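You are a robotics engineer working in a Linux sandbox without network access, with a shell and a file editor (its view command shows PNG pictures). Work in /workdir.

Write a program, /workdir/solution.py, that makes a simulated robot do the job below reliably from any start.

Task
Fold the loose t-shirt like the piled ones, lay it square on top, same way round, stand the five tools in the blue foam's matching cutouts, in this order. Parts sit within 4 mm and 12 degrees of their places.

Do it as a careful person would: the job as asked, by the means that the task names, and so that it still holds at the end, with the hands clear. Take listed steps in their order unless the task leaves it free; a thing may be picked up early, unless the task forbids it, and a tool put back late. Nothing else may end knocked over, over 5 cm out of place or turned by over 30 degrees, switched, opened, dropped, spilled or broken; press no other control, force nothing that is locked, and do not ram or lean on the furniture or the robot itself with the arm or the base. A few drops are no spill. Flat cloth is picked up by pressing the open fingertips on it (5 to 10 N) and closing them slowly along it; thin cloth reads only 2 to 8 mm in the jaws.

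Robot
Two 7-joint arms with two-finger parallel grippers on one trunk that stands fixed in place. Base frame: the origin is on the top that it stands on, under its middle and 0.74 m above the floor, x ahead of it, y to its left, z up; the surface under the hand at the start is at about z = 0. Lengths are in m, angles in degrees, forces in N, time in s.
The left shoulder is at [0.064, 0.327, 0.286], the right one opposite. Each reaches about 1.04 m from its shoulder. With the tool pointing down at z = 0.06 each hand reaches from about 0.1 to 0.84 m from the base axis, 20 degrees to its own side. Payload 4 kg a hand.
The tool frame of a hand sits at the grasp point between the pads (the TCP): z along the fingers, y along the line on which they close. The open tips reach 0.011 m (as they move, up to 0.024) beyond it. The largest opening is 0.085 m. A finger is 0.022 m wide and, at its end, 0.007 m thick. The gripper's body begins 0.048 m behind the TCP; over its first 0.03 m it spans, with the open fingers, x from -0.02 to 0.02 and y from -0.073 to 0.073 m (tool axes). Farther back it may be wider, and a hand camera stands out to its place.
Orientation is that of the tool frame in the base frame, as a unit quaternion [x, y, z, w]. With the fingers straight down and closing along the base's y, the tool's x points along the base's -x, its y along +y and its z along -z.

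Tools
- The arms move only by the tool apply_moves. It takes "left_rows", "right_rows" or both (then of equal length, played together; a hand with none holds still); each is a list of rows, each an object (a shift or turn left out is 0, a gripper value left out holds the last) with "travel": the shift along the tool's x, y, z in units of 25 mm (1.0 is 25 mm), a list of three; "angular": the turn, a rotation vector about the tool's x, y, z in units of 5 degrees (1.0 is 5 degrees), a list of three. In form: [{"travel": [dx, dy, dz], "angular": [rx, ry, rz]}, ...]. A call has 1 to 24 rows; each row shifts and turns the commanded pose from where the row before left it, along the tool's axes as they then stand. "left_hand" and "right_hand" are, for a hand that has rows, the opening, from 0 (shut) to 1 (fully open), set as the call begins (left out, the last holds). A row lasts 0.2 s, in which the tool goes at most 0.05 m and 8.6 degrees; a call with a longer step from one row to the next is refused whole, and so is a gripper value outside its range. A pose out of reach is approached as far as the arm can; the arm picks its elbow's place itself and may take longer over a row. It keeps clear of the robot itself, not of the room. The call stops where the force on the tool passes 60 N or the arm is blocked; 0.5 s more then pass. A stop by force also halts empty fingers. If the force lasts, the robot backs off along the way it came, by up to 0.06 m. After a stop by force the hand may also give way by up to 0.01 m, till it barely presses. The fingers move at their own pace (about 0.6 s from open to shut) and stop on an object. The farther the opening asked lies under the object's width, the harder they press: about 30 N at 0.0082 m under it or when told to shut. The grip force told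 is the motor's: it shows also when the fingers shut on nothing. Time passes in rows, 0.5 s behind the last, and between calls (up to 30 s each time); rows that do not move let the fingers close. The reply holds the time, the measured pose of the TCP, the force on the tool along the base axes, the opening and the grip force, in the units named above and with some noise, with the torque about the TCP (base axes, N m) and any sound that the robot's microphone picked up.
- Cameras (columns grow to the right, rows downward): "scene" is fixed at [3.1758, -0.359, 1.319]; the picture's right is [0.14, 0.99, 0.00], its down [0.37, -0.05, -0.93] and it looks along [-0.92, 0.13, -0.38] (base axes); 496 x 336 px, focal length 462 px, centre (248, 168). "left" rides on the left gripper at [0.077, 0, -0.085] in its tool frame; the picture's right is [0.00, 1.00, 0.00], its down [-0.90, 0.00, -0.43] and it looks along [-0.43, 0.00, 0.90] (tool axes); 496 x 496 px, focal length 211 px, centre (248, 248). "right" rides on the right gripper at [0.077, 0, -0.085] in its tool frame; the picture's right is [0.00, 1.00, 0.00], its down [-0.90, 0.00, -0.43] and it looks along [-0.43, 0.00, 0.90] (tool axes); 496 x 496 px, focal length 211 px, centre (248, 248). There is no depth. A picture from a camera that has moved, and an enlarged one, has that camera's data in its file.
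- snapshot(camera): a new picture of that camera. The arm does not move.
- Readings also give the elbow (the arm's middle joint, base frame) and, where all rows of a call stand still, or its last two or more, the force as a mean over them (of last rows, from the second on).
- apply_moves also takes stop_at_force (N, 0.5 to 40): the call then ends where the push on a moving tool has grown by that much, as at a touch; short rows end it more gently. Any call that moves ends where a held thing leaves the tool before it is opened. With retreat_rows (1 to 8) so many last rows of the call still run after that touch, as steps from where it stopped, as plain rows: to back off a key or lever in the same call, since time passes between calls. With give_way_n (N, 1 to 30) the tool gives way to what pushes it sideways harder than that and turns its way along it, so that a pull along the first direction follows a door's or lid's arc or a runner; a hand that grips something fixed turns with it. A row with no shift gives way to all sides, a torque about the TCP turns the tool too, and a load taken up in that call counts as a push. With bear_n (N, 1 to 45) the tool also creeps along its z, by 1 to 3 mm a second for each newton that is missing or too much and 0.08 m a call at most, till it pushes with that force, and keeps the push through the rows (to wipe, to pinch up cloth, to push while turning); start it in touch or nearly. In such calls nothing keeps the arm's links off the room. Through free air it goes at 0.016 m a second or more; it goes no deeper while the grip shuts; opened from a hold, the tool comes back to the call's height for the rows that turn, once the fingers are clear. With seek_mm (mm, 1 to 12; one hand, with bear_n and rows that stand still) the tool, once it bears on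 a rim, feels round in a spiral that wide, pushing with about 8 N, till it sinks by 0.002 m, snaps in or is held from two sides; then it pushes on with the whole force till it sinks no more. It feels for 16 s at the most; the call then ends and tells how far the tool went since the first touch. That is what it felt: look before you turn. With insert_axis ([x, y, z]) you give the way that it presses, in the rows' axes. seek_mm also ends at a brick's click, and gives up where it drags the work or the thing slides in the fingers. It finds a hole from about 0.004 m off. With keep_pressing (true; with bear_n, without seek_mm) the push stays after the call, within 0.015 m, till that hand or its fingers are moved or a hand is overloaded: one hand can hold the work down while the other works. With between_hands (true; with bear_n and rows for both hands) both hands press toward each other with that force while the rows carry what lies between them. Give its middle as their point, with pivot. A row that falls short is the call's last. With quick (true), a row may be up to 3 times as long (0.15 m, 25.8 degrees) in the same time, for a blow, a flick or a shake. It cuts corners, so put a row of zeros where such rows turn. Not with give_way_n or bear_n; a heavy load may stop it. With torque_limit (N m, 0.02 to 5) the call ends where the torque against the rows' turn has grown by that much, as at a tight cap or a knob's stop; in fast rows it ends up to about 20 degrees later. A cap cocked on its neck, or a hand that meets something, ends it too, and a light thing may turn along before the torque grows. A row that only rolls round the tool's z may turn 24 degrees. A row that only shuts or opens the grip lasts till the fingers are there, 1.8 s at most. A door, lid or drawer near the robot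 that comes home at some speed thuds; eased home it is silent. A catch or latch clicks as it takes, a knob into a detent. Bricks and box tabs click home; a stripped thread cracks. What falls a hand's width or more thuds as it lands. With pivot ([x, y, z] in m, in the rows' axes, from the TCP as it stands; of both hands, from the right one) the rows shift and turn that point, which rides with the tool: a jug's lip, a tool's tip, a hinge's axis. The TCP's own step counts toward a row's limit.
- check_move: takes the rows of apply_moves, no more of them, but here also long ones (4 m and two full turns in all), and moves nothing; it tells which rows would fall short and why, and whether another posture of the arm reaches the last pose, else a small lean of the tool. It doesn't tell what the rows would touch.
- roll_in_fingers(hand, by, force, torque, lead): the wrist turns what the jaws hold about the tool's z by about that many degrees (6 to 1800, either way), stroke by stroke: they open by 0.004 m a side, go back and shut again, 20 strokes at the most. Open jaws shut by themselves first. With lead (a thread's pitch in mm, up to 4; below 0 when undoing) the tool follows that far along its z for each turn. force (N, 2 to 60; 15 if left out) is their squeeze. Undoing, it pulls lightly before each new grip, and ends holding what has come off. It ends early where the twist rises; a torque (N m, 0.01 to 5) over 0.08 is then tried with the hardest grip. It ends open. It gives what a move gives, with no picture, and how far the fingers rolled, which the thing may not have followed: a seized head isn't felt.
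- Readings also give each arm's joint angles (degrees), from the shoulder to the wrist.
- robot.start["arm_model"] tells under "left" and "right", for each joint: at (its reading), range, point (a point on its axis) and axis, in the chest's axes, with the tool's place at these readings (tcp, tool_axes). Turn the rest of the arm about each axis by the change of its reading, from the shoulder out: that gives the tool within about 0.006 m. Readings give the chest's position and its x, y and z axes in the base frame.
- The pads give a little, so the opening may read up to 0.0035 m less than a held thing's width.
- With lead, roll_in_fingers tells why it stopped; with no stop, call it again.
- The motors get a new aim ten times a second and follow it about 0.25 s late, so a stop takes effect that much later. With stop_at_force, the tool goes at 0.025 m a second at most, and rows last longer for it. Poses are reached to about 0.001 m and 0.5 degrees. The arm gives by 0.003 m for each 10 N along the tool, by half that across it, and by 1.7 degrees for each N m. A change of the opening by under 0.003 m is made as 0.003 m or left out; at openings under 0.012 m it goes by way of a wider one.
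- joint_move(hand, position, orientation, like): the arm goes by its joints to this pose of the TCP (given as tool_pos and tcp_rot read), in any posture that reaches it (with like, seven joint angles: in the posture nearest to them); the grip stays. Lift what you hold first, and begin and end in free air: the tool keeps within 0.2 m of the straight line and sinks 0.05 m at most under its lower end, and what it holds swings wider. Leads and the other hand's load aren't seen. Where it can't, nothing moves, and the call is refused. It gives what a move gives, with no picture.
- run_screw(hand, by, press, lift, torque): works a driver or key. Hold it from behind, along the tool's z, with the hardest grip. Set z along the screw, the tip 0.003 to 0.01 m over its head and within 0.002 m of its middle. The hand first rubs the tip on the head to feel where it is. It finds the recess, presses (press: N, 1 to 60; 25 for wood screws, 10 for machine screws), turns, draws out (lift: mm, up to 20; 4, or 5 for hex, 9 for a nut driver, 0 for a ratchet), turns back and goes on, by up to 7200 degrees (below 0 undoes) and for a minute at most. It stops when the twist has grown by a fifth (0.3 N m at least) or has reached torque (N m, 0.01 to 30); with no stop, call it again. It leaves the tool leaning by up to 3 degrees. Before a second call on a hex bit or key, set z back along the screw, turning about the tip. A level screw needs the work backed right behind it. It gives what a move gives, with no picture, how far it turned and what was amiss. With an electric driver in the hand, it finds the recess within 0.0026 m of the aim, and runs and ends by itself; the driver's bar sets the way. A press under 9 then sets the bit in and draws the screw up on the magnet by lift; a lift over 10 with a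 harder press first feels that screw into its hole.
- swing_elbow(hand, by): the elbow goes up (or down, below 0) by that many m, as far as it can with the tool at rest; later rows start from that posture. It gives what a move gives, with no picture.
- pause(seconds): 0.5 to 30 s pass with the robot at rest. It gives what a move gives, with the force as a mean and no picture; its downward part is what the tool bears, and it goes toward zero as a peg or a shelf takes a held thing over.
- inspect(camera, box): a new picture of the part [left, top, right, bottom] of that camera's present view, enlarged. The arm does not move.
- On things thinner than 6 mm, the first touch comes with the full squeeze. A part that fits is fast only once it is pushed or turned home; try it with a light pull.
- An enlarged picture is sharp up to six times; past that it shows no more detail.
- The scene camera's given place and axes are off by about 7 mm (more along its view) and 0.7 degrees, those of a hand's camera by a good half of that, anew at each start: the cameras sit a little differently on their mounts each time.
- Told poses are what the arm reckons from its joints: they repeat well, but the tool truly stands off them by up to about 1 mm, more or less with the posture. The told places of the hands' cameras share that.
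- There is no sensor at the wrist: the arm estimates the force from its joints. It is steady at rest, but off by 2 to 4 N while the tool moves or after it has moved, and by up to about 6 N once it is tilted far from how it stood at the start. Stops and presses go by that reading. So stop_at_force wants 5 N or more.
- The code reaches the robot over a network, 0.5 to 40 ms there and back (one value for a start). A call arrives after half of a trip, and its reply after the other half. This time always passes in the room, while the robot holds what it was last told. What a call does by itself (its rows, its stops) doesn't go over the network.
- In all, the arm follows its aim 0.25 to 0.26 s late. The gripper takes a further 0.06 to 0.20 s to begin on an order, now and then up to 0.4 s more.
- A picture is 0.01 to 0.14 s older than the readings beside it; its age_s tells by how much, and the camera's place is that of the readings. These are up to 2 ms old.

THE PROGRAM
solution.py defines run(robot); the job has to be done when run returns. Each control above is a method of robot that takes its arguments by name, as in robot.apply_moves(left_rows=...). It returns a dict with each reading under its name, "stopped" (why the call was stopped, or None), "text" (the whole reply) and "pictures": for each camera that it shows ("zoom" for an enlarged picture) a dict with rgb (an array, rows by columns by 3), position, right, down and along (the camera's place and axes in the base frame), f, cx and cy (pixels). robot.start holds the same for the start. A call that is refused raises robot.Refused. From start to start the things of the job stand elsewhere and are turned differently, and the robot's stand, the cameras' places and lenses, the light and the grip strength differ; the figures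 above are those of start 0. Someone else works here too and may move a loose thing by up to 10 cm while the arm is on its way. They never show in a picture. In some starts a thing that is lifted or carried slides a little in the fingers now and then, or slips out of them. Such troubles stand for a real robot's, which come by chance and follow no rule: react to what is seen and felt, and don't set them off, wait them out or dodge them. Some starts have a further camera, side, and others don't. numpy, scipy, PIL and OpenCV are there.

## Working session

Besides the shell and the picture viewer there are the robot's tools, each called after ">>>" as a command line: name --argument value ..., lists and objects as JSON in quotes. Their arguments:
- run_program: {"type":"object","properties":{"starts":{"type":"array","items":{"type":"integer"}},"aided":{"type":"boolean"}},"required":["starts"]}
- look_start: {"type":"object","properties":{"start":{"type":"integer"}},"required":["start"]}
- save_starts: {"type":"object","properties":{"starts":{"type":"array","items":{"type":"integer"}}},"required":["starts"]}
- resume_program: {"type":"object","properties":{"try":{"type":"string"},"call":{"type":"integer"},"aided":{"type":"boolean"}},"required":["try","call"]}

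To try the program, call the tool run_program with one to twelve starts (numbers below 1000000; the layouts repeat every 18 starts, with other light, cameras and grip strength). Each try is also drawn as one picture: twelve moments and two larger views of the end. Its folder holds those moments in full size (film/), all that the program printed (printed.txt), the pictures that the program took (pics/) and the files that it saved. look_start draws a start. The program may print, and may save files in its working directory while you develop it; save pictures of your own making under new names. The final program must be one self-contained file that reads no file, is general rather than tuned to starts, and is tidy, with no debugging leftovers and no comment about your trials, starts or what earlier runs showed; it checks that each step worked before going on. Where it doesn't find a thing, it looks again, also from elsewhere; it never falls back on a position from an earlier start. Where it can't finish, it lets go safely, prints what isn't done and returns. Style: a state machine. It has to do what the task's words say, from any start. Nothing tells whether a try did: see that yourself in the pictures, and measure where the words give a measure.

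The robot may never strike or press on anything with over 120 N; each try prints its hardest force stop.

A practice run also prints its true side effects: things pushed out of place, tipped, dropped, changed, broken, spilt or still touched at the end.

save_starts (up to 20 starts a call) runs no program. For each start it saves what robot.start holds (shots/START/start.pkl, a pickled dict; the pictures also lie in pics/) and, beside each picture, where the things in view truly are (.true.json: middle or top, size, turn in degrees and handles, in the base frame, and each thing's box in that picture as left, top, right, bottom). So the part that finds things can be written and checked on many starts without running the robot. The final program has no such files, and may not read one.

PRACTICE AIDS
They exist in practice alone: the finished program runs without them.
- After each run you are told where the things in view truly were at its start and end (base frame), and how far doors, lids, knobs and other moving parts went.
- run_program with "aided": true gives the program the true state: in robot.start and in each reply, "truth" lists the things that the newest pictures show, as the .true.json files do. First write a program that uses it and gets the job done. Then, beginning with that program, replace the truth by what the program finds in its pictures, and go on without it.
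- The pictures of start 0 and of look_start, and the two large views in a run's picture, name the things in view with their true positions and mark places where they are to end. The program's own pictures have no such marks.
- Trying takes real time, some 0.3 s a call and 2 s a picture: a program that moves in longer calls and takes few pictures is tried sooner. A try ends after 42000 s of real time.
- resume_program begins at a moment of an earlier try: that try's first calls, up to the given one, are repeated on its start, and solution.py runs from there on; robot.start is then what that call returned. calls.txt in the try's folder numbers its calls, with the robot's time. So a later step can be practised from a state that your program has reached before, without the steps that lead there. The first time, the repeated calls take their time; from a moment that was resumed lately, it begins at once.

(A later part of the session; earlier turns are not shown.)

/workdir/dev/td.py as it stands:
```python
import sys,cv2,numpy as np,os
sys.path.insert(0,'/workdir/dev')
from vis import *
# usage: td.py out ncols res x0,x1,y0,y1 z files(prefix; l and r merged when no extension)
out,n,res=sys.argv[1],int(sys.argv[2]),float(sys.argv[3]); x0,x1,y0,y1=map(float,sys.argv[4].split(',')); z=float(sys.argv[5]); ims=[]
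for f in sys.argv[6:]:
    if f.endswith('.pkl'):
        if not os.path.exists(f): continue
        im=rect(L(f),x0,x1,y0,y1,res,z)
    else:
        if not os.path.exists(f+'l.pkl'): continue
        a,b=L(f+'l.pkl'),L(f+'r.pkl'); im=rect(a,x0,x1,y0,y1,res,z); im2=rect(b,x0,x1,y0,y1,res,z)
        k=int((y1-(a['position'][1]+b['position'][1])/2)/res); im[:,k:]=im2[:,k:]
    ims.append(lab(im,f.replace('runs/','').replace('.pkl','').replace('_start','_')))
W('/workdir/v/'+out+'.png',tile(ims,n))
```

>>> run_program --starts '[0,1,3,4,7,13,14,43,9,187]' --aided true

```text
start 0: the program crashed; ended at 247 s after 115 calls; force stops 0; side effects: ck pile was pushed out of place; picture: runs/012_start0/film.png
truly, at the start (base frame, m): crew t-shirt middle [0.321, 0.264, 0.014], its own corners (two of the hem, then the upper outer ends) [[0.545, 0.089, 0.002], [0.534, 0.462, 0.002], [0.201, 0.527, 0.009], [0.228, 0.046, 0.002]], the middle of its top edge [0.18, 0.267, 0.002], 43% lying open; earplug jar middle [0.512, -0.211, 0.029], turned -73.0 degrees; pocket tape middle [0.372, -0.279, 0.017], turned -153.0 degrees; pocket level middle [0.533, 0.0, 0.017], turned -116.0 degrees; lockout padlock middle [0.523, 0.572, 0.038], turned -47.0 degrees; penlight middle [0.568, 0.453, 0.036], turned -56.0 degrees; tool foam middle [0.31, -0.105, 0.011], turned 90.0 degrees
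truly, at the end (base frame, m): crew t-shirt middle [0.499, -0.01, 0.007], its own corners (two of the hem, then the upper outer ends) [[0.496, -0.17, 0.001], [0.343, 0.159, 0.015], [0.431, 0.187, 0.001], [0.468, -0.195, 0.013]], the middle of its top edge [0.322, -0.013, 0.002], 41% lying open; earplug jar middle [0.329, -0.36, 0.029], turned -73.0 degrees; pocket tape middle [0.42, -0.36, 0.017], turned -180.0 degrees; pocket level middle [0.528, -0.361, 0.017], turned -180.0 degrees; lockout padlock middle [-0.09, 0.527, 0.038], turned 0.0 degrees; penlight middle [-0.091, 0.605, 0.036], turned -54.0 degrees; folded crew t-shirt middle [0.418, 0.442, 0.029], turned 9.0 degrees; folded crew t-shirt middle [0.408, 0.467, 0.009], turned 6.0 degrees
 1.0, 0.0], [0.0, 0.0, 1.0]]
[109]  t=235.6 real=2989
     l [0.3488 0.6967 0.0407] gap 0.0853 F [-0.3  0.  -0.7] gf 0.0 q [-86.4, 67.5, -63.7, 85.0, 49.1, 74.2, 114.6]
     r [0.2838 0.364  0.1561] gap 0.034 F [-1.5  1.5  2.3] gf 0.1 q [70.1, 69.3, -5.7, 15.6, 2.4, 90.9, 8.5]
  SHORT push in {'left': np.float64(0.1584795343893498)}  bow: [0.1993, 0.0382, 0.4359]
left joints allow a turn about the tool's z of: [0.0, -50.0]
chest position: [0.0, -0.0001, 0.2858]
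chest axes: [[1.0, -0.0001, 0.0], [0.0001, 1.0, 0.0], [0.0, 0.0, 1.0]]
[113]  t=246.2 real=3020
     l [0.5146 0.269  0.1762] gap 0.0853 F [-0.2  0.1 -0.3] gf 0.0 q [22.6, 34.0, 4.8, 88.4, 16.9, 68.3, -107.7]
     r [0.284  0.3638 0.156 ] gap 0.034 F [-2.4  2.2 -0.1] gf 0.1 q [70.1, 69.2, -5.7, 15.7, 2.4, 90.9, 8.5]
  SHORT push {'left': np.float64(0.4357849140247997)}  ight_elbow: [0.1993, 0.0382, 0.4359]
left joints allow a turn about the tool's z of: [0.0, -30.0]
chest position: [0.0, -0.0001, 0.2858]
chest axes: [[1.0, 0.0, 0.0], [0.0, 1.0, 0.0], [0.0, 0.0, 1.0]]
[114]  t=247.0 real=3023
     l [0.5149 0.2689 0.1753] gap 0.0853 F [-0.4  0.2 -0.8] gf 0.1 q [22.6, 34.2, 4.8, 88.4, 16.9, 68.3, -107.9]
     r [0.284  0.3639 0.1563] gap 0.034 F [-2.3  2.2 -0.1] gf 0.0 q [70.1, 69.2, -5.7, 15.7, 2.4, 90.9, 8.5]
Traceback (most recent call last):
  File "solution.py", line 366, in run
    push_pile(b,W,home+A(0,0,np.radians(-3)),A(.015,.018,np.radians(9)),25,.1,'pb'); watch(b,'w4',(.25,.74,.05),.3)
    ~~~~~~~~~^^^^^^^^^^^^^^^^^^^^^^^^^^^^^^^^^^^^^^^^^^^^^^^^^^^^^^^^^^^^^^^^^^^^^^
  File "solution.py", line 326, in push_pile
    run_way(b,[at(arc(P,phi,kap,L*(i+1)/m)) for i in range(m)]+[at(Q,.02),{**at(Q,.02,.12),'step':.045}],step=.03,tag='push'); brief(b,'pushed'); log('expected',Q); P=Q
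    ~~~~~~~^^^^^^^^^^^^^^^^^^^^^^^^^^^^^^^^^^^^^^^^^^^^^^^^^^^^^^^^^^^^^^^^^^^^^^^^^^^^^^^^^^^^^^^^^^^^^^^^^^^^^^^^^^^^^^^^^^
  File "solution.py", line 197, in run_way
    rep=b.note(b.r.apply_moves(**a,**kw),tag)
               ~~~~~~~~~~~~~~~^^^^^^^^^^
Refused: row 1 steps farther than a row can; nothing moved

start 1: the program crashed; ended at 209 s after 107 calls; force stops 0; side effects: ck pile was pushed out of place; picture: runs/012_start1/film.png
truly, at the start (base frame, m): crew t-shirt middle [0.29, 0.254, 0.014], its own corners (two of the hem, then the upper outer ends) [[0.511, 0.074, 0.002], [0.508, 0.447, 0.002], [0.176, 0.519, 0.009], [0.19, 0.04, 0.002]], the middle of its top edge [0.15, 0.26, 0.002], 43% lying open; earplug jar middle [0.517, 0.015, 0.029], turned 106.0 degrees; pocket tape middle [0.437, -0.173, 0.017], turned -29.0 degrees; pocket level middle [0.53, -0.127, 0.017], turned 63.0 degrees; lockout padlock middle [0.52, 0.694, 0.038], turned 84.0 degrees; penlight middle [0.449, 0.565, 0.036], turned -87.0 degrees; tool foam middle [0.31, -0.105, 0.011], turned 90.0 degrees; folded crew t-shirt middle [0.184, 0.75, 0.029], turned 107.0 degrees; folded crew t-shirt middle [0.18, 0.757, 0.009], turned 105.0 degrees
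truly, at the end (base frame, m): crew t-shirt middle [0.289, 0.013, 0.02], its own corners (two of the hem, then the upper outer ends) [[0.452, -0.18, 0.004], [0.421, 0.24, 0.002], [0.187, 0.115, 0.001], [0.216, -0.185, 0.015]], the middle of its top edge [0.203, 0.0, 0.008], 31% lying open; earplug jar middle [0.329, -0.361, 0.029], turned 104.0 degrees; pocket tape middle [0.42, -0.36, 0.017], turned 0.0 degrees; pocket level middle [0.526, -0.36, 0.017], turned 0.0 degrees; lockout padlock middle [-0.088, 0.528, 0.038], turned 0.0 degrees; penlight middle [-0.088, 0.603, 0.036], turned -87.0 degrees; tool foam middle [0.117, -0.108, 0.011], turned 90.0 degrees
.0 q [16.7, 58.6, -67.8, 64.9, 52.6, 86.0, -73.8]
     r [ 0.419  -0.1176  0.14  ] gap 0.0605 F [ 0.7 -0.2  0.4] gf 0.1 q [11.6, 29.3, -26.9, 105.7, 17.2, 49.1, 128.2]
  STOPPED lift3 stopped in row 1 (left hand): the arm was blocked (arm near the other arm); the commanded pose is now the measured one
  SHORT  {'left': np.float64(0.5526479530100419), 'right': np.float64(0.5311263675822416)}  f: [30.0, -190.0]
right joints allow a turn about the tool's z of: [310.0, -110.0]
chest position: [0.0002, 0.0, 0.2857]
chest axes: [[1.0, 0.0, 0.0], [0.0, 1.0, 0.0], [0.0, 0.0, 1.0]]
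stops so far: 1
[99]  t=204.8 real=2122
     l [0.4484 0.0388 0.2801] gap 0.0 F [ 25.1 -28.3  -1.7] gf 17.6 q [56.0, 27.5, 30.4, 78.4, -12.8, 78.6, -6.2]
     r [ 0.3743 -0.0077  0.2248] gap 0.0 F [-24.8  27.6   0.3] gf 17.7 q [32.8, 25.3, -24.3, 92.6, 17.5, 65.2, 97.7]
  STOPPED  stopped in row 4 (right hand): the arm was blocked; the commanded pose is now the measured one
  STOPPED  stopped in row 1 (left hand): the arm was blocked (arm near the other arm); the commanded pose is now the measured one
  SHORT  {'left': np.float64(0.36194101729425465)}  ut the tool's z of: [60.0, -60.0]
chest position: [0.0002, 0.0, 0.2857]
chest axes: [[1.0, 0.0, 0.0], [0.0, 1.0, 0.0], [0.0, 0.0, 1.0]]
hardest press of base, trunk or arm so far: 31 N
stops so far: 3
[106]  t=209.3 real=2139
     l [0.4455 0.1018 0.3309] gap 0.0849 F [ 2.7  0.8 -0.1] gf 0.0 q [51.7, 19.1, 28.9, 80.7, -7.5, 81.3, 7.4]
     r [0.3663 0.0403 0.2818] gap 0.034 F [-1.6 -1.   0.7] gf 0.0 q [40.3, 27.8, -22.5, 77.2, 16.3, 79.8, 83.9]
Traceback (most recent call last):
  File "solution.py", line 366, in run
    push_pile(b,W,home+A(0,0,np.radians(-3)),A(.015,.018,np.radians(9)),25,.1,'pb'); watch(b,'w4',(.25,.74,.05),.3)
    ~~~~~~~~~^^^^^^^^^^^^^^^^^^^^^^^^^^^^^^^^^^^^^^^^^^^^^^^^^^^^^^^^^^^^^^^^^^^^^^
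  File "solution.py", line 315, in push_pile
    run_way(b,[{'left':(A(*tipof(b,'left')[:2],.16),None)},{'left':(A(P[0]+.03,P[1]-.02,.33),0)}],step=.048,hands={'left':1}); S=slab(b,f'{tag}{k}'); P=pile_pose(S[0],P[2])
                                                                                                                                                                  ~^^^
IndexError: list index out of range

start 3: the program ran to its end; ended at 290 s after 133 calls; force stops 0; side effects: none; picture: runs/012_start3/film.png
truly, at the start (base frame, m): crew t-shirt middle [0.305, 0.265, 0.014], its own corners (two of the hem, then the upper outer ends) [[0.529, 0.09, 0.002], [0.519, 0.462, 0.002], [0.186, 0.528, 0.009], [0.21, 0.049, 0.002]], the middle of its top edge [0.165, 0.269, 0.002], 43% lying open; earplug jar middle [0.505, -0.003, 0.029], turned -124.0 degrees; pocket tape middle [0.441, -0.139, 0.017], turned -144.0 degrees; pocket level middle [0.491, -0.251, 0.017], turned -78.0 degrees; lockout padlock middle [0.526, 0.75, 0.038], turned 37.0 degrees; penlight middle [0.553, 0.56, 0.036], turned -159.0 degrees; tool foam middle [0.31, -0.105, 0.011], turned 90.0 degrees; folded crew t-shirt middle [0.252, 0.723, 0.029], turned 97.0 degrees; folded crew t-shirt middle [0.248, 0.724, 0.009], turned 94.0 degrees
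truly, at the end (base frame, m): crew t-shirt middle [0.511, -0.037, 0.013], its own corners (two of the hem, then the upper outer ends) [[0.582, -0.226, 0.002], [0.566, -0.118, 0.001], [0.488, 0.175, 0.001], [0.606, -0.154, -0.009]], the middle of its top edge [0.424, 0.118, 0.002], 30% lying open; earplug jar middle [0.33, -0.36, 0.029], turned -125.0 degrees; pocket tape middle [0.419, -0.36, 0.017], turned -180.0 degrees; pocket level middle [0.53, -0.36, 0.017], turned 0.0 degrees; lockout padlock middle [-0.089, 0.529, 0.038], turned 0.0 degrees; penlight middle [-0.088, 0.602, 0.036], turned -159.0 degrees; folded crew t-shirt middle [0.234, 0.704, 0.029], turned 103.0 degrees; folded crew t-shirt middle [0.244, 0.695, 0.009], turned 96.0 degrees; tool foam middle [0.118, -0.105, 0.011], turned 90.0 degrees
VAR (0.56, 0.14, 25, 0, -0.005)
  SHORT approach {'left': np.float64(0.23507870584794413), 'right': np.float64(0.16445097362423616)}  bout the tool's z of: [40.0, -140.0]
right joints allow a turn about the tool's z of: [0.0, -50.0]
chest position: [0.0, 0.0001, 0.2857]
chest axes: [[1.0, 0.0, 0.0], [0.0, 1.0, 0.0], [0.0, 0.0, 1.0]]
[93]  t=197.2 real=2399
     l [0.625  0.0892 0.2405] gap 0.0605 F [5.8 5.4 2.9] gf 0.1 q [1.8, 59.4, -71.1, 48.5, 54.0, 96.6, -48.3]
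     r [ 0.5906 -0.0027  0.1917] gap 0.0605 F [-3.5 -7.7 -2. ] gf 0.1 q [21.9, 50.3, -24.3, 53.5, 18.5, 78.8, 133.3]
  STOPPED lift3 stopped in row 1 (left hand): the arm was blocked (hand on the other arm); the commanded pose is now the measured one
  SHORT  {'left': np.float64(0.01968564502436907), 'right': np.float64(0.03159168889861824)}  f: [90.0, -280.0]
right joints allow a turn about the tool's z of: [190.0, -170.0]
chest position: [0.0, 0.0001, 0.2857]
chest axes: [[1.0, 0.0, 0.0], [0.0, 1.0, 0.0], [0.0, 0.0, 1.0]]
stops so far: 1
[99]  t=205.0 real=2429
     l [0.282  0.4136 0.6473] gap 0.0 F [27.5 -1.6 25. ] gf 26.8 q [-119.8, 19.9, -151.9, 56.3, 35.3, 119.7, 79.0]
     r [0.2468 0.3199 0.6123] gap 0.0 F [-27.2  -0.6 -23.5] gf 28.1 q [72.4, 26.1, -10.4, 33.4, 12.9, 74.7, 9.8]
  STOPPED  stopped in row 5 (right hand): the arm was blocked (hand on the other arm); the commanded pose is now the measured one
  SHORT  {'left': np.float64(0.0007974754343646768), 'right': np.float64(0.023668755776339402)}  0, -280.0]
right joints allow a turn about the tool's z of: [180.0, -180.0]
chest position: [0.0, 0.0001, 0.2857]
chest axes: [[1.0, -0.0001, 0.0], [0.0001, 1.0, 0.0], [0.0, 0.0, 1.0]]
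stops so far: 2
[104]  t=213.6 real=2456
     l [0.3511 0.3591 0.6661] gap 0.0341 F [-0.1 -1.2  0.7] gf 0.0 q [-106.0, 16.9, -143.4, 53.2, 33.1, 111.1, 84.2]
     r [ 0.4024 -0.2602  0.2861] gap 0.0341 F [-1.5 -0.3 -0.6] gf 0.0 q [17.9, 8.6, 7.5, 101.2, -1.0, 72.1, -1.2]

start 4: the program crashed; ended at 207 s after 104 calls; force stops 0; side effects: ck pile was pushed out of place; picture: runs/012_start4/film.png
truly, at the start (base frame, m): crew t-shirt middle [0.334, 0.236, 0.014], its own corners (two of the hem, then the upper outer ends) [[0.556, 0.059, 0.002], [0.55, 0.432, 0.002], [0.218, 0.501, 0.009], [0.237, 0.022, 0.002]], the middle of its top edge [0.194, 0.242, 0.002], 43% lying open; earplug jar middle [0.51, -0.178, 0.029], turned -92.0 degrees; pocket tape middle [0.521, 0.01, 0.017], turned 177.0 degrees; pocket level middle [0.471, -0.103, 0.017], turned 10.0 degrees; lockout padlock middle [0.549, 0.55, 0.038], turned -110.0 degrees; penlight middle [0.516, 0.757, 0.036], turned -87.0 degrees; tool foam middle [0.31, -0.105, 0.011], turned 90.0 degrees; folded crew t-shirt middle [0.25, 0.735, 0.029], turned 78.0 degrees; folded crew t-shirt middle [0.248, 0.741, 0.009], turned 75.0 degrees
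truly, at the end (base frame, m): crew t-shirt middle [0.485, -0.043, 0.017], its own corners (two of the hem, then the upper outer ends) [[0.56, -0.17, 0.001], [0.54, -0.09, 0.002], [0.511, 0.135, 0.007], [0.466, -0.185, 0.001]], the middle of its top edge [0.336, 0.017, 0.003], 31% lying open; earplug jar middle [0.329, -0.36, 0.029], turned -92.0 degrees; pocket tape middle [0.419, -0.36, 0.017], turned 179.0 degrees; pocket level middle [0.529, -0.36, 0.017], turned 0.0 degrees; lockout padlock middle [-0.09, 0.529, 0.038], turned 180.0 degrees; penlight middle [-0.091, 0.607, 0.036], turned -87.0 degrees
150.0]
right joints allow a turn about the tool's z of: [360.0, -40.0]
chest position: [0.0001, 0.0, 0.2857]
chest axes: [[1.0, 0.0, 0.0], [0.0, 1.0, 0.0], [0.0, 0.0, 1.0]]
[95]  t=200.0 real=2399
     l [0.6069 0.0046 0.2692] gap 0.0588 F [-2.1  8.7 -3.8] gf 0.0 q [29.0, 50.8, -7.1, 34.8, 6.1, 95.0, -32.8]
     r [ 0.6089 -0.1056  0.1974] gap 0.0608 F [  1.6 -10.5   3.3] gf 1.0 q [12.3, 45.1, -20.1, 61.6, 13.3, 75.1, 144.5]
  STOPPED lift3 stopped in row 1 (left hand): the arm was blocked (hand on the other arm); the commanded pose is now the measured one
  SHORT  {'left': np.float64(0.4051067943151347), 'right': np.float64(0.4313722342279314)}  .0, -200.0]
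right joints allow a turn about the tool's z of: [290.0, -90.0]
chest position: [0.0001, 0.0, 0.2857]
chest axes: [[1.0, 0.0001, 0.0], [-0.0001, 1.0, 0.0], [0.0, 0.0, 1.0]]
stops so far: 1
[101]  t=206.2 real=2426
     l [0.473  0.1761 0.4013] gap 0.0 F [ 1.9 -0.5 -0.8] gf 28.5 q [9.7, 18.5, -16.0, 67.7, 4.9, 94.5, 11.8]
     r [0.48   0.0657 0.3525] gap 0.0 F [-1.4 -1.6 -0.8] gf 29.2 q [38.2, 39.6, -13.8, 42.0, 9.0, 98.6, 93.7]
  SHORT  {'left': np.float64(0.2811542085250014), 'right': np.float64(0.2629090713808733)}  .0, -200.0]
right joints allow a turn about the tool's z of: [280.0, -90.0]
chest position: [0.0001, 0.0, 0.2857]
chest axes: [[1.0, 0.0001, 0.0], [-0.0001, 1.0, 0.0], [0.0, 0.0, 1.0]]
stops so far: 1
[103]  t=207.2 real=2431
     l [0.4584 0.2002 0.4193] gap 0.0 F [ 0.9 -2.7  0.9] gf 27.8 q [6.6, 15.5, -16.5, 68.4, 4.5, 96.6, 19.6]
     r [0.4719 0.0793 0.363 ] gap 0.0 F [ 0.6 -1.9  0.3] gf 29.1 q [40.6, 41.1, -13.1, 37.0, 8.9, 102.4, 89.6]
Traceback (most recent call last):
  File "solution.py", line 364, in run
    run_way(b,[on(-.10,.565),on(.168,.325),on(-.115,.054)],step=.04); brief(b,'draped'); watch(b,'d3',(.4,.47,.05),.35)
    ~~~~~~~^^^^^^^^^^^^^^^^^^^^^^^^^^^^^^^^^^^^^^^^^^^^^^^^^^^^^^^^^
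  File "solution.py", line 197, in run_way
    rep=b.note(b.r.apply_moves(**a,**kw),tag)
               ~~~~~~~~~~~~~~~^^^^^^^^^^
Refused: row 1 steps farther than a row can; nothing moved

start 7: the program ran to its end; ended at 238 s after 116 calls; force stops 0; side effects: ck pile was pushed out of place; picture: runs/012_start7/film.png
truly, at the start (base frame, m): crew t-shirt middle [0.296, 0.257, 0.014], its own corners (two of the hem, then the upper outer ends) [[0.525, 0.089, 0.002], [0.504, 0.461, 0.002], [0.17, 0.517, 0.009], [0.207, 0.039, 0.002]], the middle of its top edge [0.155, 0.257, 0.002], 42% lying open; earplug jar middle [0.428, -0.117, 0.029], turned 90.0 degrees; pocket tape middle [0.445, -0.213, 0.017], turned 85.0 degrees; pocket level middle [0.538, -0.21, 0.017], turned 75.0 degrees; lockout padlock middle [0.491, 0.652, 0.038], turned -177.0 degrees; penlight middle [0.526, 0.58, 0.036], turned -131.0 degrees; tool foam middle [0.31, -0.105, 0.011], turned 90.0 degrees
truly, at the end (base frame, m): crew t-shirt middle [0.326, 0.735, 0.056], its own corners (two of the hem, then the upper outer ends) [[0.368, 0.771, 0.032], [0.313, 0.693, 0.043], [0.312, 0.724, 0.04], [0.362, 0.712, 0.063]], the middle of its top edge [0.272, 0.784, 0.066], 16% lying open; earplug jar middle [0.329, -0.36, 0.029], turned 89.0 degrees; pocket tape middle [0.42, -0.36, 0.017], turned 0.0 degrees; pocket level middle [0.53, -0.361, 0.017], turned 0.0 degrees; lockout padlock middle [0.579, 0.697, 0.011], turned 145.0 degrees; penlight middle [-0.09, 0.604, 0.036], turned -133.0 degrees; folded crew t-shirt middle [0.176, 0.692, 0.029], turned 89.0 degrees; folded crew t-shirt middle [0.165, 0.698, 0.009], turned 89.0 degrees; tool foam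 middle [0.117, -0.105, 0.011], turned 90.0 degrees
VAR (0.5, 0.175, 25, 0.015, 0.015)
  STOPPED  stopped in row 4 (left hand): the held thing left the tool; the commanded pose is now the measured one
  SHORT approach {'left': np.float64(0.01760762705811499), 'right': np.float64(0.01281864135954531)}  f: [260.0, -160.0]
right joints allow a turn about the tool's z of: [170.0, -60.0]
chest position: [-0.0001, -0.0, 0.2858]
chest axes: [[1.0, 0.0, 0.0003], [0.0, 1.0, -0.0001], [-0.0003, 0.0001, 1.0]]
[90]  t=176.7 real=2226
     l [ 0.4498 -0.108   0.0369] gap 0.0601 F [ 3.  16.  18.8] gf 0.0 q [72.7, 59.3, 48.3, 79.3, -47.6, 59.7, -18.7]
     r [ 0.5918 -0.1286  0.0223] gap 0.062 F [ -8.9 -17.1   1.3] gf 4.5 q [15.0, 52.0, -10.1, 82.1, 11.5, 44.5, 147.9]
  STOPPED  stopped in row 1 (left hand): the held thing left the tool; the commanded pose is now the measured one
  SHORT  {'left': np.float64(0.006631228924798681), 'right': np.float64(0.01846118044593465)}  ut the tool's z of: [130.0, -130.0]
right joints allow a turn about the tool's z of: [190.0, -170.0]
chest position: [0.0, -0.0, 0.2858]
chest axes: [[1.0, 0.0, 0.0], [0.0, 1.0, 0.0], [0.0, 0.0, 1.0]]
[98]  t=193.5 real=2751
     l [0.2879 0.4998 0.0726] gap 0.0 F [  2.2   7.6 -16.8] gf 21.7 q [-6.0, 26.4, 39.3, 135.8, -35.3, 27.5, 166.1]
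     r [0.2859 0.3514 0.0947] gap 0.0043 F [-2.7 -6.4 18.2] gf 28.8 q [71.5, 65.1, 0.7, 35.9, -1.2, 73.9, 12.3]
  SHORT  {'left': np.float64(0.005445264338295352), 'right': np.float64(0.028004285386347538)}   tool's z of: [30.0, -360.0]
right joints allow a turn about the tool's z of: [180.0, -180.0]
chest position: [0.0, -0.0, 0.2858]
chest axes: [[1.0, -0.0001, 0.0], [0.0001, 1.0, 0.0], [0.0, 0.0, 1.0]]
[101]  t=199.0 real=2830
     l [0.288  0.4987 0.1776] gap 0.034 F [-1.1  0.3  1.6] gf 0.0 q [8.3, 9.2, 52.7, 127.4, -11.3, 47.4, 143.7]
     r [ 0.417  -0.2432  0.301 ] gap 0.0343 F [-0.6  1.2  0.6] gf 0.1 q [35.7, 10.3, 22.9, 97.0, -0.1, 75.0, -3.4]
no push plan

start 13: the program crashed; ended at 270 s after 124 calls; force stops 2, the hardest at 71 N; side effects: ck pile was pushed out of place; picture: runs/012_start13/film.png
truly, at the start (base frame, m): crew t-shirt middle [0.321, 0.264, 0.014], its own corners (two of the hem, then the upper outer ends) [[0.545, 0.089, 0.002], [0.534, 0.462, 0.002], [0.201, 0.527, 0.009], [0.228, 0.047, 0.002]], the middle of its top edge [0.18, 0.267, 0.002], 43% lying open; earplug jar middle [0.526, -0.016, 0.029], turned -36.0 degrees; pocket tape middle [0.434, -0.145, 0.017], turned -72.0 degrees; pocket level middle [0.463, -0.017, 0.017], turned 82.0 degrees; lockout padlock middle [0.478, 0.505, 0.038], turned 67.0 degrees; penlight middle [0.552, 0.534, 0.036], turned 32.0 degrees; tool foam middle [0.31, -0.105, 0.011], turned 90.0 degrees
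truly, at the end (base frame, m): crew t-shirt middle [0.388, 0.47, 0.045], its own corners (two of the hem, then the upper outer ends) [[0.334, 0.514, 0.041], [0.425, 0.583, 0.022], [0.439, 0.506, 0.018], [0.305, 0.416, 0.052]], the middle of its top edge [0.344, 0.584, 0.042], 24% lying open; earplug jar middle [0.329, -0.36, 0.029], turned -37.0 degrees; pocket tape middle [0.421, -0.36, 0.017], turned -179.0 degrees; pocket level middle [0.532, -0.36, 0.017], turned 0.0 degrees; lockout padlock middle [-0.09, 0.531, 0.038], turned 0.0 degrees; penlight middle [-0.092, 0.605, 0.036], turned 33.0 degrees; folded crew t-shirt middle [0.314, 0.438, 0.029], turned 15.0 degrees; folded crew t-shirt middle [0.31, 0.447, 0.009], turned 13.0 degrees
topped in row 9 (left hand): the force on the tool passed its limit at 71 N (the readings are from after the stop); the commanded pose is now the measured one
  STOPPED push stopped in row 10 (left hand): the held thing left the tool; the commanded pose is now the measured one
  SHORT push in {'left': np.float64(0.3615240166904603)}  joints allow a turn about the tool's z of: [40.0, -180.0]
chest position: [0.0001, -0.0002, 0.2858]
chest axes: [[1.0, 0.0, 0.0], [0.0, 1.0, 0.0], [0.0, 0.0, 1.0]]
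stops so far: 5, the hardest at 71 N
[122]  t=269.5 real=3770
     l [0.3449 0.418  0.3355] gap 0.0851 F [-2.3  2.3  3. ] gf 0.0 q [-23.1, -0.9, -7.4, 102.2, 1.7, 79.2, 7.4]
     r [0.3809 0.3462 0.2006] gap 0.0339 F [ 2.5 -2.4 -1.7] gf 0.1 q [61.2, 66.3, -8.5, 15.1, 2.5, 88.8, 4.2]
  SHORT push {'left': np.float64(0.3590633392214392)}  joints allow a turn about the tool's z of: [40.0, -180.0]
chest position: [0.0001, -0.0002, 0.2858]
chest axes: [[1.0, 0.0, 0.0], [0.0, 1.0, 0.0], [0.0, 0.0, 1.0]]
stops so far: 5, the hardest at 71 N
[123]  t=270.2 real=3772
     l [0.3448 0.4178 0.3348] gap 0.0851 F [-2.8  2.4  3.9] gf 0.1 q [-23.2, -0.9, -7.3, 102.4, 1.5, 78.9, 7.5]
     r [0.3814 0.3468 0.2004] gap 0.0339 F [ 2.5 -2.4 -1.6] gf 0.1 q [61.1, 66.1, -8.6, 15.8, 2.5, 88.1, 4.2]
Traceback (most recent call last):
  File "solution.py", line 366, in run
    push_pile(b,W,home+A(0,0,np.radians(-3)),A(.015,.018,np.radians(9)),25,.1,'pb'); watch(b,'w4',(.25,.74,.05),.3)
    ~~~~~~~~~^^^^^^^^^^^^^^^^^^^^^^^^^^^^^^^^^^^^^^^^^^^^^^^^^^^^^^^^^^^^^^^^^^^^^^
  File "solution.py", line 326, in push_pile
    run_way(b,[at(arc(P,phi,kap,L*(i+1)/m)) for i in range(m)]+[at(Q,.02),{**at(Q,.02,.12),'step':.045}],step=.03,tag='push'); brief(b,'pushed'); log('expected',Q); P=Q
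    ~~~~~~~^^^^^^^^^^^^^^^^^^^^^^^^^^^^^^^^^^^^^^^^^^^^^^^^^^^^^^^^^^^^^^^^^^^^^^^^^^^^^^^^^^^^^^^^^^^^^^^^^^^^^^^^^^^^^^^^^^
  File "solution.py", line 197, in run_way
    rep=b.note(b.r.apply_moves(**a,**kw),tag)
               ~~~~~~~~~~~~~~~^^^^^^^^^^
Refused: row 1 steps farther than a row can; nothing moved

start 14: the program ran to its end; ended at 243 s after 117 calls; force stops 1, the hardest at 64 N; side effects: none; picture: runs/012_start14/film.png
truly, at the start (base frame, m): crew t-shirt middle [0.346, 0.255, 0.014], its own corners (two of the hem, then the upper outer ends) [[0.578, 0.09, 0.002], [0.552, 0.461, 0.002], [0.216, 0.513, 0.009], [0.261, 0.035, 0.002]], the middle of its top edge [0.206, 0.253, 0.002], 43% lying open; earplug jar middle [0.443, -0.061, 0.029], turned -67.0 degrees; pocket tape middle [0.507, -0.203, 0.017], turned 142.0 degrees; pocket level middle [0.33, -0.29, 0.017], turned 54.0 degrees; lockout padlock middle [0.547, 0.753, 0.038], turned -163.0 degrees; penlight middle [0.574, 0.635, 0.036], turned 110.0 degrees; tool foam middle [0.31, -0.105, 0.011], turned 90.0 degrees; folded crew t-shirt middle [0.275, 0.765, 0.029], turned 101.0 degrees; folded crew t-shirt middle [0.271, 0.765, 0.009], turned 98.0 degrees
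truly, at the end (base frame, m): crew t-shirt middle [0.518, -0.018, 0.008], its own corners (two of the hem, then the upper outer ends) [[0.485, -0.216, 0.002], [0.6, -0.108, 0.004], [0.479, 0.188, 0.001], [0.606, -0.193, -0.031]], the middle of its top edge [0.492, 0.129, 0.002], 34% lying open; earplug jar middle [0.328, -0.36, 0.021], turned -5.0 degrees; pocket tape middle [0.422, -0.36, 0.017], turned -180.0 degrees; pocket level middle [0.529, -0.36, 0.017], turned 0.0 degrees; lockout padlock middle [-0.091, 0.53, 0.038], turned 180.0 degrees; penlight middle [-0.09, 0.607, 0.036], turned 109.0 degrees; folded crew t-shirt middle [0.264, 0.763, 0.029], turned 101.0 degrees; folded crew t-shirt middle [0.291, 0.764, 0.009], turned 85.0 degrees; tool foam middle [0.119, -0.105, 0.011], turned 90.0 degrees
VAR (0.56, 0.175, 0, 0.015, 0.015)
  SHORT approach {'left': np.float64(0.21500848991895202), 'right': np.float64(0.14101083865334202)}   the tool's z of: [50.0, -170.0]
right joints allow a turn about the tool's z of: [120.0, -50.0]
chest position: [0.0001, 0.0001, 0.286]
chest axes: [[1.0, 0.0, 0.0], [0.0, 1.0, 0.0], [0.0, 0.0, 1.0]]
[89]  t=182.7 real=2340
     l [0.6528 0.0889 0.2237] gap 0.06 F [ 3.3  3.6 -3.8] gf 0.0 q [32.0, 52.4, 30.9, 42.8, -23.9, 89.5, -12.0]
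     r [0.6068 0.0107 0.1683] gap 0.06 F [-1.3 -3.2  3.6] gf 0.1 q [23.3, 54.5, -23.5, 48.9, 19.0, 78.9, 133.8]
  STOPPED lift3 stopped in row 1 (left hand): the arm was blocked (hand on the other arm); the commanded pose is now the measured one
  SHORT  {'left': np.float64(0.5132655030534713), 'right': np.float64(0.4941253535935153)}  , -210.0]
right joints allow a turn about the tool's z of: [290.0, -80.0]
chest position: [0.0001, 0.0001, 0.286]
chest axes: [[1.0, 0.0001, 0.0], [-0.0001, 1.0, 0.0], [0.0, 0.0, 1.0]]
stops so far: 1
[95]  t=189.1 real=2367
     l [0.5691 0.1618 0.3055] gap 0.0 F [ 33.7 -15.9  -0.9] gf 32.4 q [31.7, 35.2, 28.1, 60.4, -15.6, 90.3, 10.3]
     r [0.5159 0.0958 0.2538] gap 0.0 F [-32.1  13.4  -2.1] gf 30.7 q [29.3, 51.2, -46.7, 48.4, 39.7, 89.8, 97.8]
  STOPPED  stopped in row 12 (right hand): the force on the tool passed its limit at 64 N (the readings are from after the stop) (hand on the other arm); the commanded pose is now the measured one

start 43: the program ran to its end; ended at 268 s after 127 calls; force stops 0; side effects: ck pile was pushed out of place; picture: runs/012_start43/film.png
truly, at the start (base frame, m): crew t-shirt middle [0.296, 0.257, 0.014], its own corners (two of the hem, then the upper outer ends) [[0.525, 0.089, 0.002], [0.504, 0.461, 0.002], [0.17, 0.517, 0.009], [0.207, 0.039, 0.002]], the middle of its top edge [0.155, 0.257, 0.002], 42% lying open; earplug jar middle [0.428, -0.117, 0.029], turned 90.0 degrees; pocket tape middle [0.445, -0.213, 0.017], turned 85.0 degrees; pocket level middle [0.538, -0.21, 0.017], turned 75.0 degrees; lockout padlock middle [0.491, 0.652, 0.038], turned -177.0 degrees; penlight middle [0.526, 0.58, 0.036], turned -131.0 degrees; tool foam middle [0.31,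 -0.105, 0.011], turned 90.0 degrees
truly, at the end (base frame, m): crew t-shirt middle [0.232, 0.684, 0.05], its own corners (two of the hem, then the upper outer ends) [[0.1, 0.578, 0.043], [0.07, 0.834, 0.037], [0.26, 0.735, 0.04], [0.28, 0.578, 0.059]], the middle of its top edge [0.067, 0.673, 0.047], 31% lying open; earplug jar middle [0.329, -0.361, 0.029], turned 90.0 degrees; pocket tape middle [0.421, -0.36, 0.017], turned 0.0 degrees; pocket level middle [0.531, -0.361, 0.017], turned 0.0 degrees; lockout padlock middle [-0.089, 0.527, 0.038], turned 180.0 degrees; penlight middle [-0.089, 0.605, 0.036], turned -132.0 degrees; folded crew t-shirt middle [0.195, 0.687, 0.029], turned 89.0 degrees; folded crew t-shirt middle [0.21, 0.691, 0.009], turned 81.0 degrees; tool foam middle [0.119, -0.105, 0.011], turned 90.0 degrees
VAR (0.5, 0.115, 25, 0, -0.005)
no push plan

start 9: the program crashed; ended at 206 s after 103 calls; force stops 0; side effects: ck pile was pushed out of place; picture: runs/012_start9/film.png
truly, at the start (base frame, m): crew t-shirt middle [0.355, 0.238, 0.014], its own corners (two of the hem, then the upper outer ends) [[0.583, 0.068, 0.002], [0.564, 0.44, 0.002], [0.23, 0.498, 0.009], [0.264, 0.02, 0.002]], the middle of its top edge [0.214, 0.239, 0.002], 43% lying open; earplug jar middle [0.466, -0.135, 0.029], turned -81.0 degrees; pocket tape middle [0.436, 0.02, 0.017], turned 53.0 degrees; pocket level middle [0.556, -0.048, 0.017], turned 32.0 degrees; lockout padlock middle [0.437, 0.489, 0.038], turned -10.0 degrees; penlight middle [0.566, 0.612, 0.036], turned -45.0 degrees; tool foam middle [0.31, -0.105, 0.011], turned 90.0 degrees
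truly, at the end (base frame, m): crew t-shirt middle [0.507, 0.003, 0.007], its own corners (two of the hem, then the upper outer ends) [[0.486, -0.117, 0.001], [0.413, 0.133, 0.001], [0.496, 0.162, 0.016], [0.448, -0.166, 0.02]], the middle of its top edge [0.326, 0.012, 0.002], 38% lying open; earplug jar middle [0.329, -0.36, 0.029], turned -81.0 degrees; pocket tape middle [0.419, -0.36, 0.017], turned 0.0 degrees; pocket level middle [0.528, -0.36, 0.017], turned 0.0 degrees; lockout padlock middle [-0.09, 0.53, 0.038], turned 0.0 degrees; penlight middle [-0.092, 0.604, 0.036], turned -45.0 degrees
 joints allow a turn about the tool's z of: [100.0, -20.0]
chest position: [-0.0002, -0.0001, 0.286]
chest axes: [[1.0, 0.0, 0.0], [0.0, 1.0, 0.0], [0.0, 0.0, 1.0]]
[94]  t=199.5 real=2199
     l [ 0.54   -0.0196  0.2421] gap 0.06 F [-0.2  4.3 -0.9] gf 0.0 q [12.8, 57.0, -70.3, 54.7, 52.5, 94.8, -63.6]
     r [ 0.5975 -0.1067  0.1945] gap 0.06 F [-0.7 -1.9  0.4] gf 0.1 q [29.8, 42.2, 15.6, 66.0, -11.5, 73.2, 160.6]
  STOPPED lift3 stopped in row 1 (left hand): the arm was blocked (hand on the other arm); the commanded pose is now the measured one
  SHORT  {'left': np.float64(0.598310705827321), 'right': np.float64(0.6591903791257226)}  240.0, -140.0]
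right joints allow a turn about the tool's z of: [360.0, -60.0]
chest position: [-0.0002, -0.0001, 0.286]
chest axes: [[1.0, 0.0, 0.0], [0.0, 1.0, 0.0], [0.0, 0.0, 1.0]]
stops so far: 1
[100]  t=204.1 real=2218
     l [0.5089 0.0332 0.2693] gap 0.0 F [ 0.2  1.7 -0.5] gf 26.7 q [2.7, 51.4, -75.9, 67.2, 49.7, 93.1, -55.8]
     r [ 0.5754 -0.0761  0.2057] gap 0.0 F [-0.2  0.4 -1.7] gf 29.3 q [34.0, 41.0, 16.3, 66.3, -11.4, 74.4, 150.7]
  SHORT  {'left': np.float64(0.30295402937582183), 'right': np.float64(0.3067343640666025)}  -170.0]
right joints allow a turn about the tool's z of: [320.0, -60.0]
chest position: [-0.0002, -0.0001, 0.286]
chest axes: [[1.0, 0.0001, 0.0], [-0.0001, 1.0, 0.0], [0.0, 0.0, 1.0]]
stops so far: 1
[102]  t=205.8 real=2226
     l [0.4595 0.1369 0.3509] gap 0.0 F [0.4 2.1 0.5] gf 26.3 q [-15.5, 43.6, -90.8, 75.2, 44.8, 101.0, -33.1]
     r [0.512  0.0198 0.2956] gap 0.0 F [ 0.2  0.  -1.4] gf 28.8 q [46.5, 38.3, 20.5, 55.0, -12.9, 88.7, 118.8]
Traceback (most recent call last):
  File "solution.py", line 364, in run
    run_way(b,[on(-.10,.565),on(.168,.325),on(-.115,.054)],step=.04); brief(b,'draped'); watch(b,'d3',(.4,.47,.05),.35)
    ~~~~~~~^^^^^^^^^^^^^^^^^^^^^^^^^^^^^^^^^^^^^^^^^^^^^^^^^^^^^^^^^
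  File "solution.py", line 197, in run_way
    rep=b.note(b.r.apply_moves(**a,**kw),tag)
               ~~~~~~~~~~~~~~~^^^^^^^^^^
Refused: row 1 steps farther than a row can; nothing moved

start 187: the program crashed; ended at 155 s after 84 calls; force stops 0; side effects: none; picture: runs/012_start187/film.png
truly, at the start (base frame, m): crew t-shirt middle [0.296, 0.257, 0.014], its own corners (two of the hem, then the upper outer ends) [[0.525, 0.089, 0.002], [0.504, 0.461, 0.002], [0.17, 0.517, 0.009], [0.207, 0.039, 0.002]], the middle of its top edge [0.155, 0.257, 0.002], 42% lying open; earplug jar middle [0.428, -0.117, 0.029], turned 90.0 degrees; pocket tape middle [0.445, -0.213, 0.017], turned 85.0 degrees; pocket level middle [0.538, -0.21, 0.017], turned 75.0 degrees; lockout padlock middle [0.491, 0.652, 0.038], turned -177.0 degrees; penlight middle [0.526, 0.58, 0.036], turned -131.0 degrees; tool foam middle [0.31, -0.105, 0.011], turned 90.0 degrees
truly, at the end (base frame, m): crew t-shirt middle [0.491, 0.153, 0.026], its own corners (two of the hem, then the upper outer ends) [[0.299, 0.188, 0.014], [0.362, 0.24, 0.016], [0.498, 0.191, 0.043], [0.434, 0.15, 0.028]], the middle of its top edge [0.45, 0.096, 0.031], 18% lying open; earplug jar middle [0.329, -0.359, 0.029], turned 89.0 degrees; pocket tape middle [0.419, -0.36, 0.017], turned 180.0 degrees; pocket level middle [0.53, -0.36, 0.017], turned 0.0 degrees; lockout padlock middle [-0.089, 0.53, 0.038], turned 173.0 degrees; penlight middle [-0.09, 0.606, 0.036], turned -132.0 degrees; tool foam middle [0.118, -0.106, 0.011], turned 90.0 degrees
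VAR (0.56, 0.155, 0, 0.025, 0.005)
  STOPPED  stopped in row 3 (right hand): the held thing left the tool; the commanded pose is now the measured one
Traceback (most recent call last):
  File "solution.py", line 355, in run
    ya=shirt(b)['neck'][1]-.117; x0,x1=span_x(P[1],ya); log('span',x0,x1,'hem',[k[0] for k in shirt(b)['own_corners'][:2]]); hx=np.interp(ya,*np.array(shirt(b)['own_corners'][:2]).T[1::-1])
                                       ~~~~~~^^^^^^^^^
  File "solution.py", line 256, in span_x
    m,xs,ys=cloth(p,x0,x1,y-.1,y+.1); k=np.nonzero(m[:,90:110].mean(1)>.5)[0]; return xs[k[0]],xs[k[-1]]
                                                                                         ~^^^
IndexError: index 0 is out of bounds for axis 0 with size 0
```

```bash
cd /workdir; S="0 1 3 4 7 13 14 43 9 187"; python3 dev/td.py a 4 0.0018 0.1,0.7,-0.42,0.42 0.0 $(for s in $S; do echo runs/012_start$s/s1; done);  python3 dev/td.py b 4 0.0018 0.1,0.7,-0.42,0.42 0.0 $(for s in $S; do echo runs/012_start$s/s2; done); grep -E "shoulders|hem|shut" runs/012_start{0,43}/log.txt | cut -c1-220
```

```text
runs/012_start0/log.txt:[50] shut t=100.0 real=673 | l [0.519 0.449 0.002] g3.2 F[ 0.4 -2.   8.2] gf30.0 q[-25  45 -15 101  18  36  -2] | r [0.533 0.102 0.005] g6.0 F[-0.8  1.5  6.9] gf6.7 q[ 46  60  10  60 -10  60 -34]
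runs/012_start0/log.txt:shoulders 0.005 0.37100000000000016 0.4140000000000002
runs/012_start0/log.txt:[64] shut t=132.5 real=1745 | l [0.389 0.178 0.002] g4.8 F[ 0.6 -2.8  7.3] gf7.7 q[ -6  45 -43 122  55  36 103] | r [ 0.434 -0.17   0.003] g4.4 F[-1.2  3.1  7.2] gf8.5 q[ 20  39  -4 114   5  27 15
runs/012_start0/log.txt:hem 0.4105
runs/012_start0/log.txt:span 0.3080000000000001 0.6230000000000004 hem [0.482, 0.341]
runs/012_start0/log.txt:[96] shut t=211.1 real=2749 | l [ 0.482 -0.106  0.004] g0.0 F[ 5.6 24.8 10.4] gf24.2 q[ 29  59 -32  72  30  54 -68] | r [ 0.608 -0.132 -0.033] g86.8 F[ -8.8 -23.5   9.3] gf1.3 q[ 10  56 -13  81  1
runs/012_start43/log.txt:[57] shut t=103.2 real=494 | l [0.488 0.447 0.002] g2.7 F[-1.3 -0.5  6.5] gf43.5 q[-23  42 -11 107  13  32   0] | r [0.513 0.103 0.004] g4.0 F[-1.1  0.8  7.2] gf44.2 q[ 48  58  10  64 -11  58 -33
runs/012_start43/log.txt:shoulders -0.01 0.3290000000000001 0.37000000000000016
runs/012_start43/log.txt:[71] shut t=135.0 real=1580 | l [0.348 0.103 0.002] g4.8 F[ 0.2 -0.3  8.7] gf8.5 q[ 10  44 -41 121  54  34  90] | r [ 0.389 -0.123  0.002] g5.3 F[1.3 3.8 6.7] gf6.2 q[ 28  37  -5 118   7  25 141]
runs/012_start43/log.txt:hem 0.36250000000000004
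runs/012_start43/log.txt:span 0.3290000000000001 0.6390000000000005 hem [0.386, 0.336]
runs/012_start43/log.txt:[103] shut t=209.9 real=2445 | l [ 0.399 -0.11   0.007] g10.1 F[ 2.4 -1.  10.4] gf43.8 q[ 25  65 -58  82  58  65 -92] | r [ 0.626 -0.109 -0.015] g8.0 F[2.7 1.8 9.6] gf43.7 q[ 19  58  -4  70   5  
```

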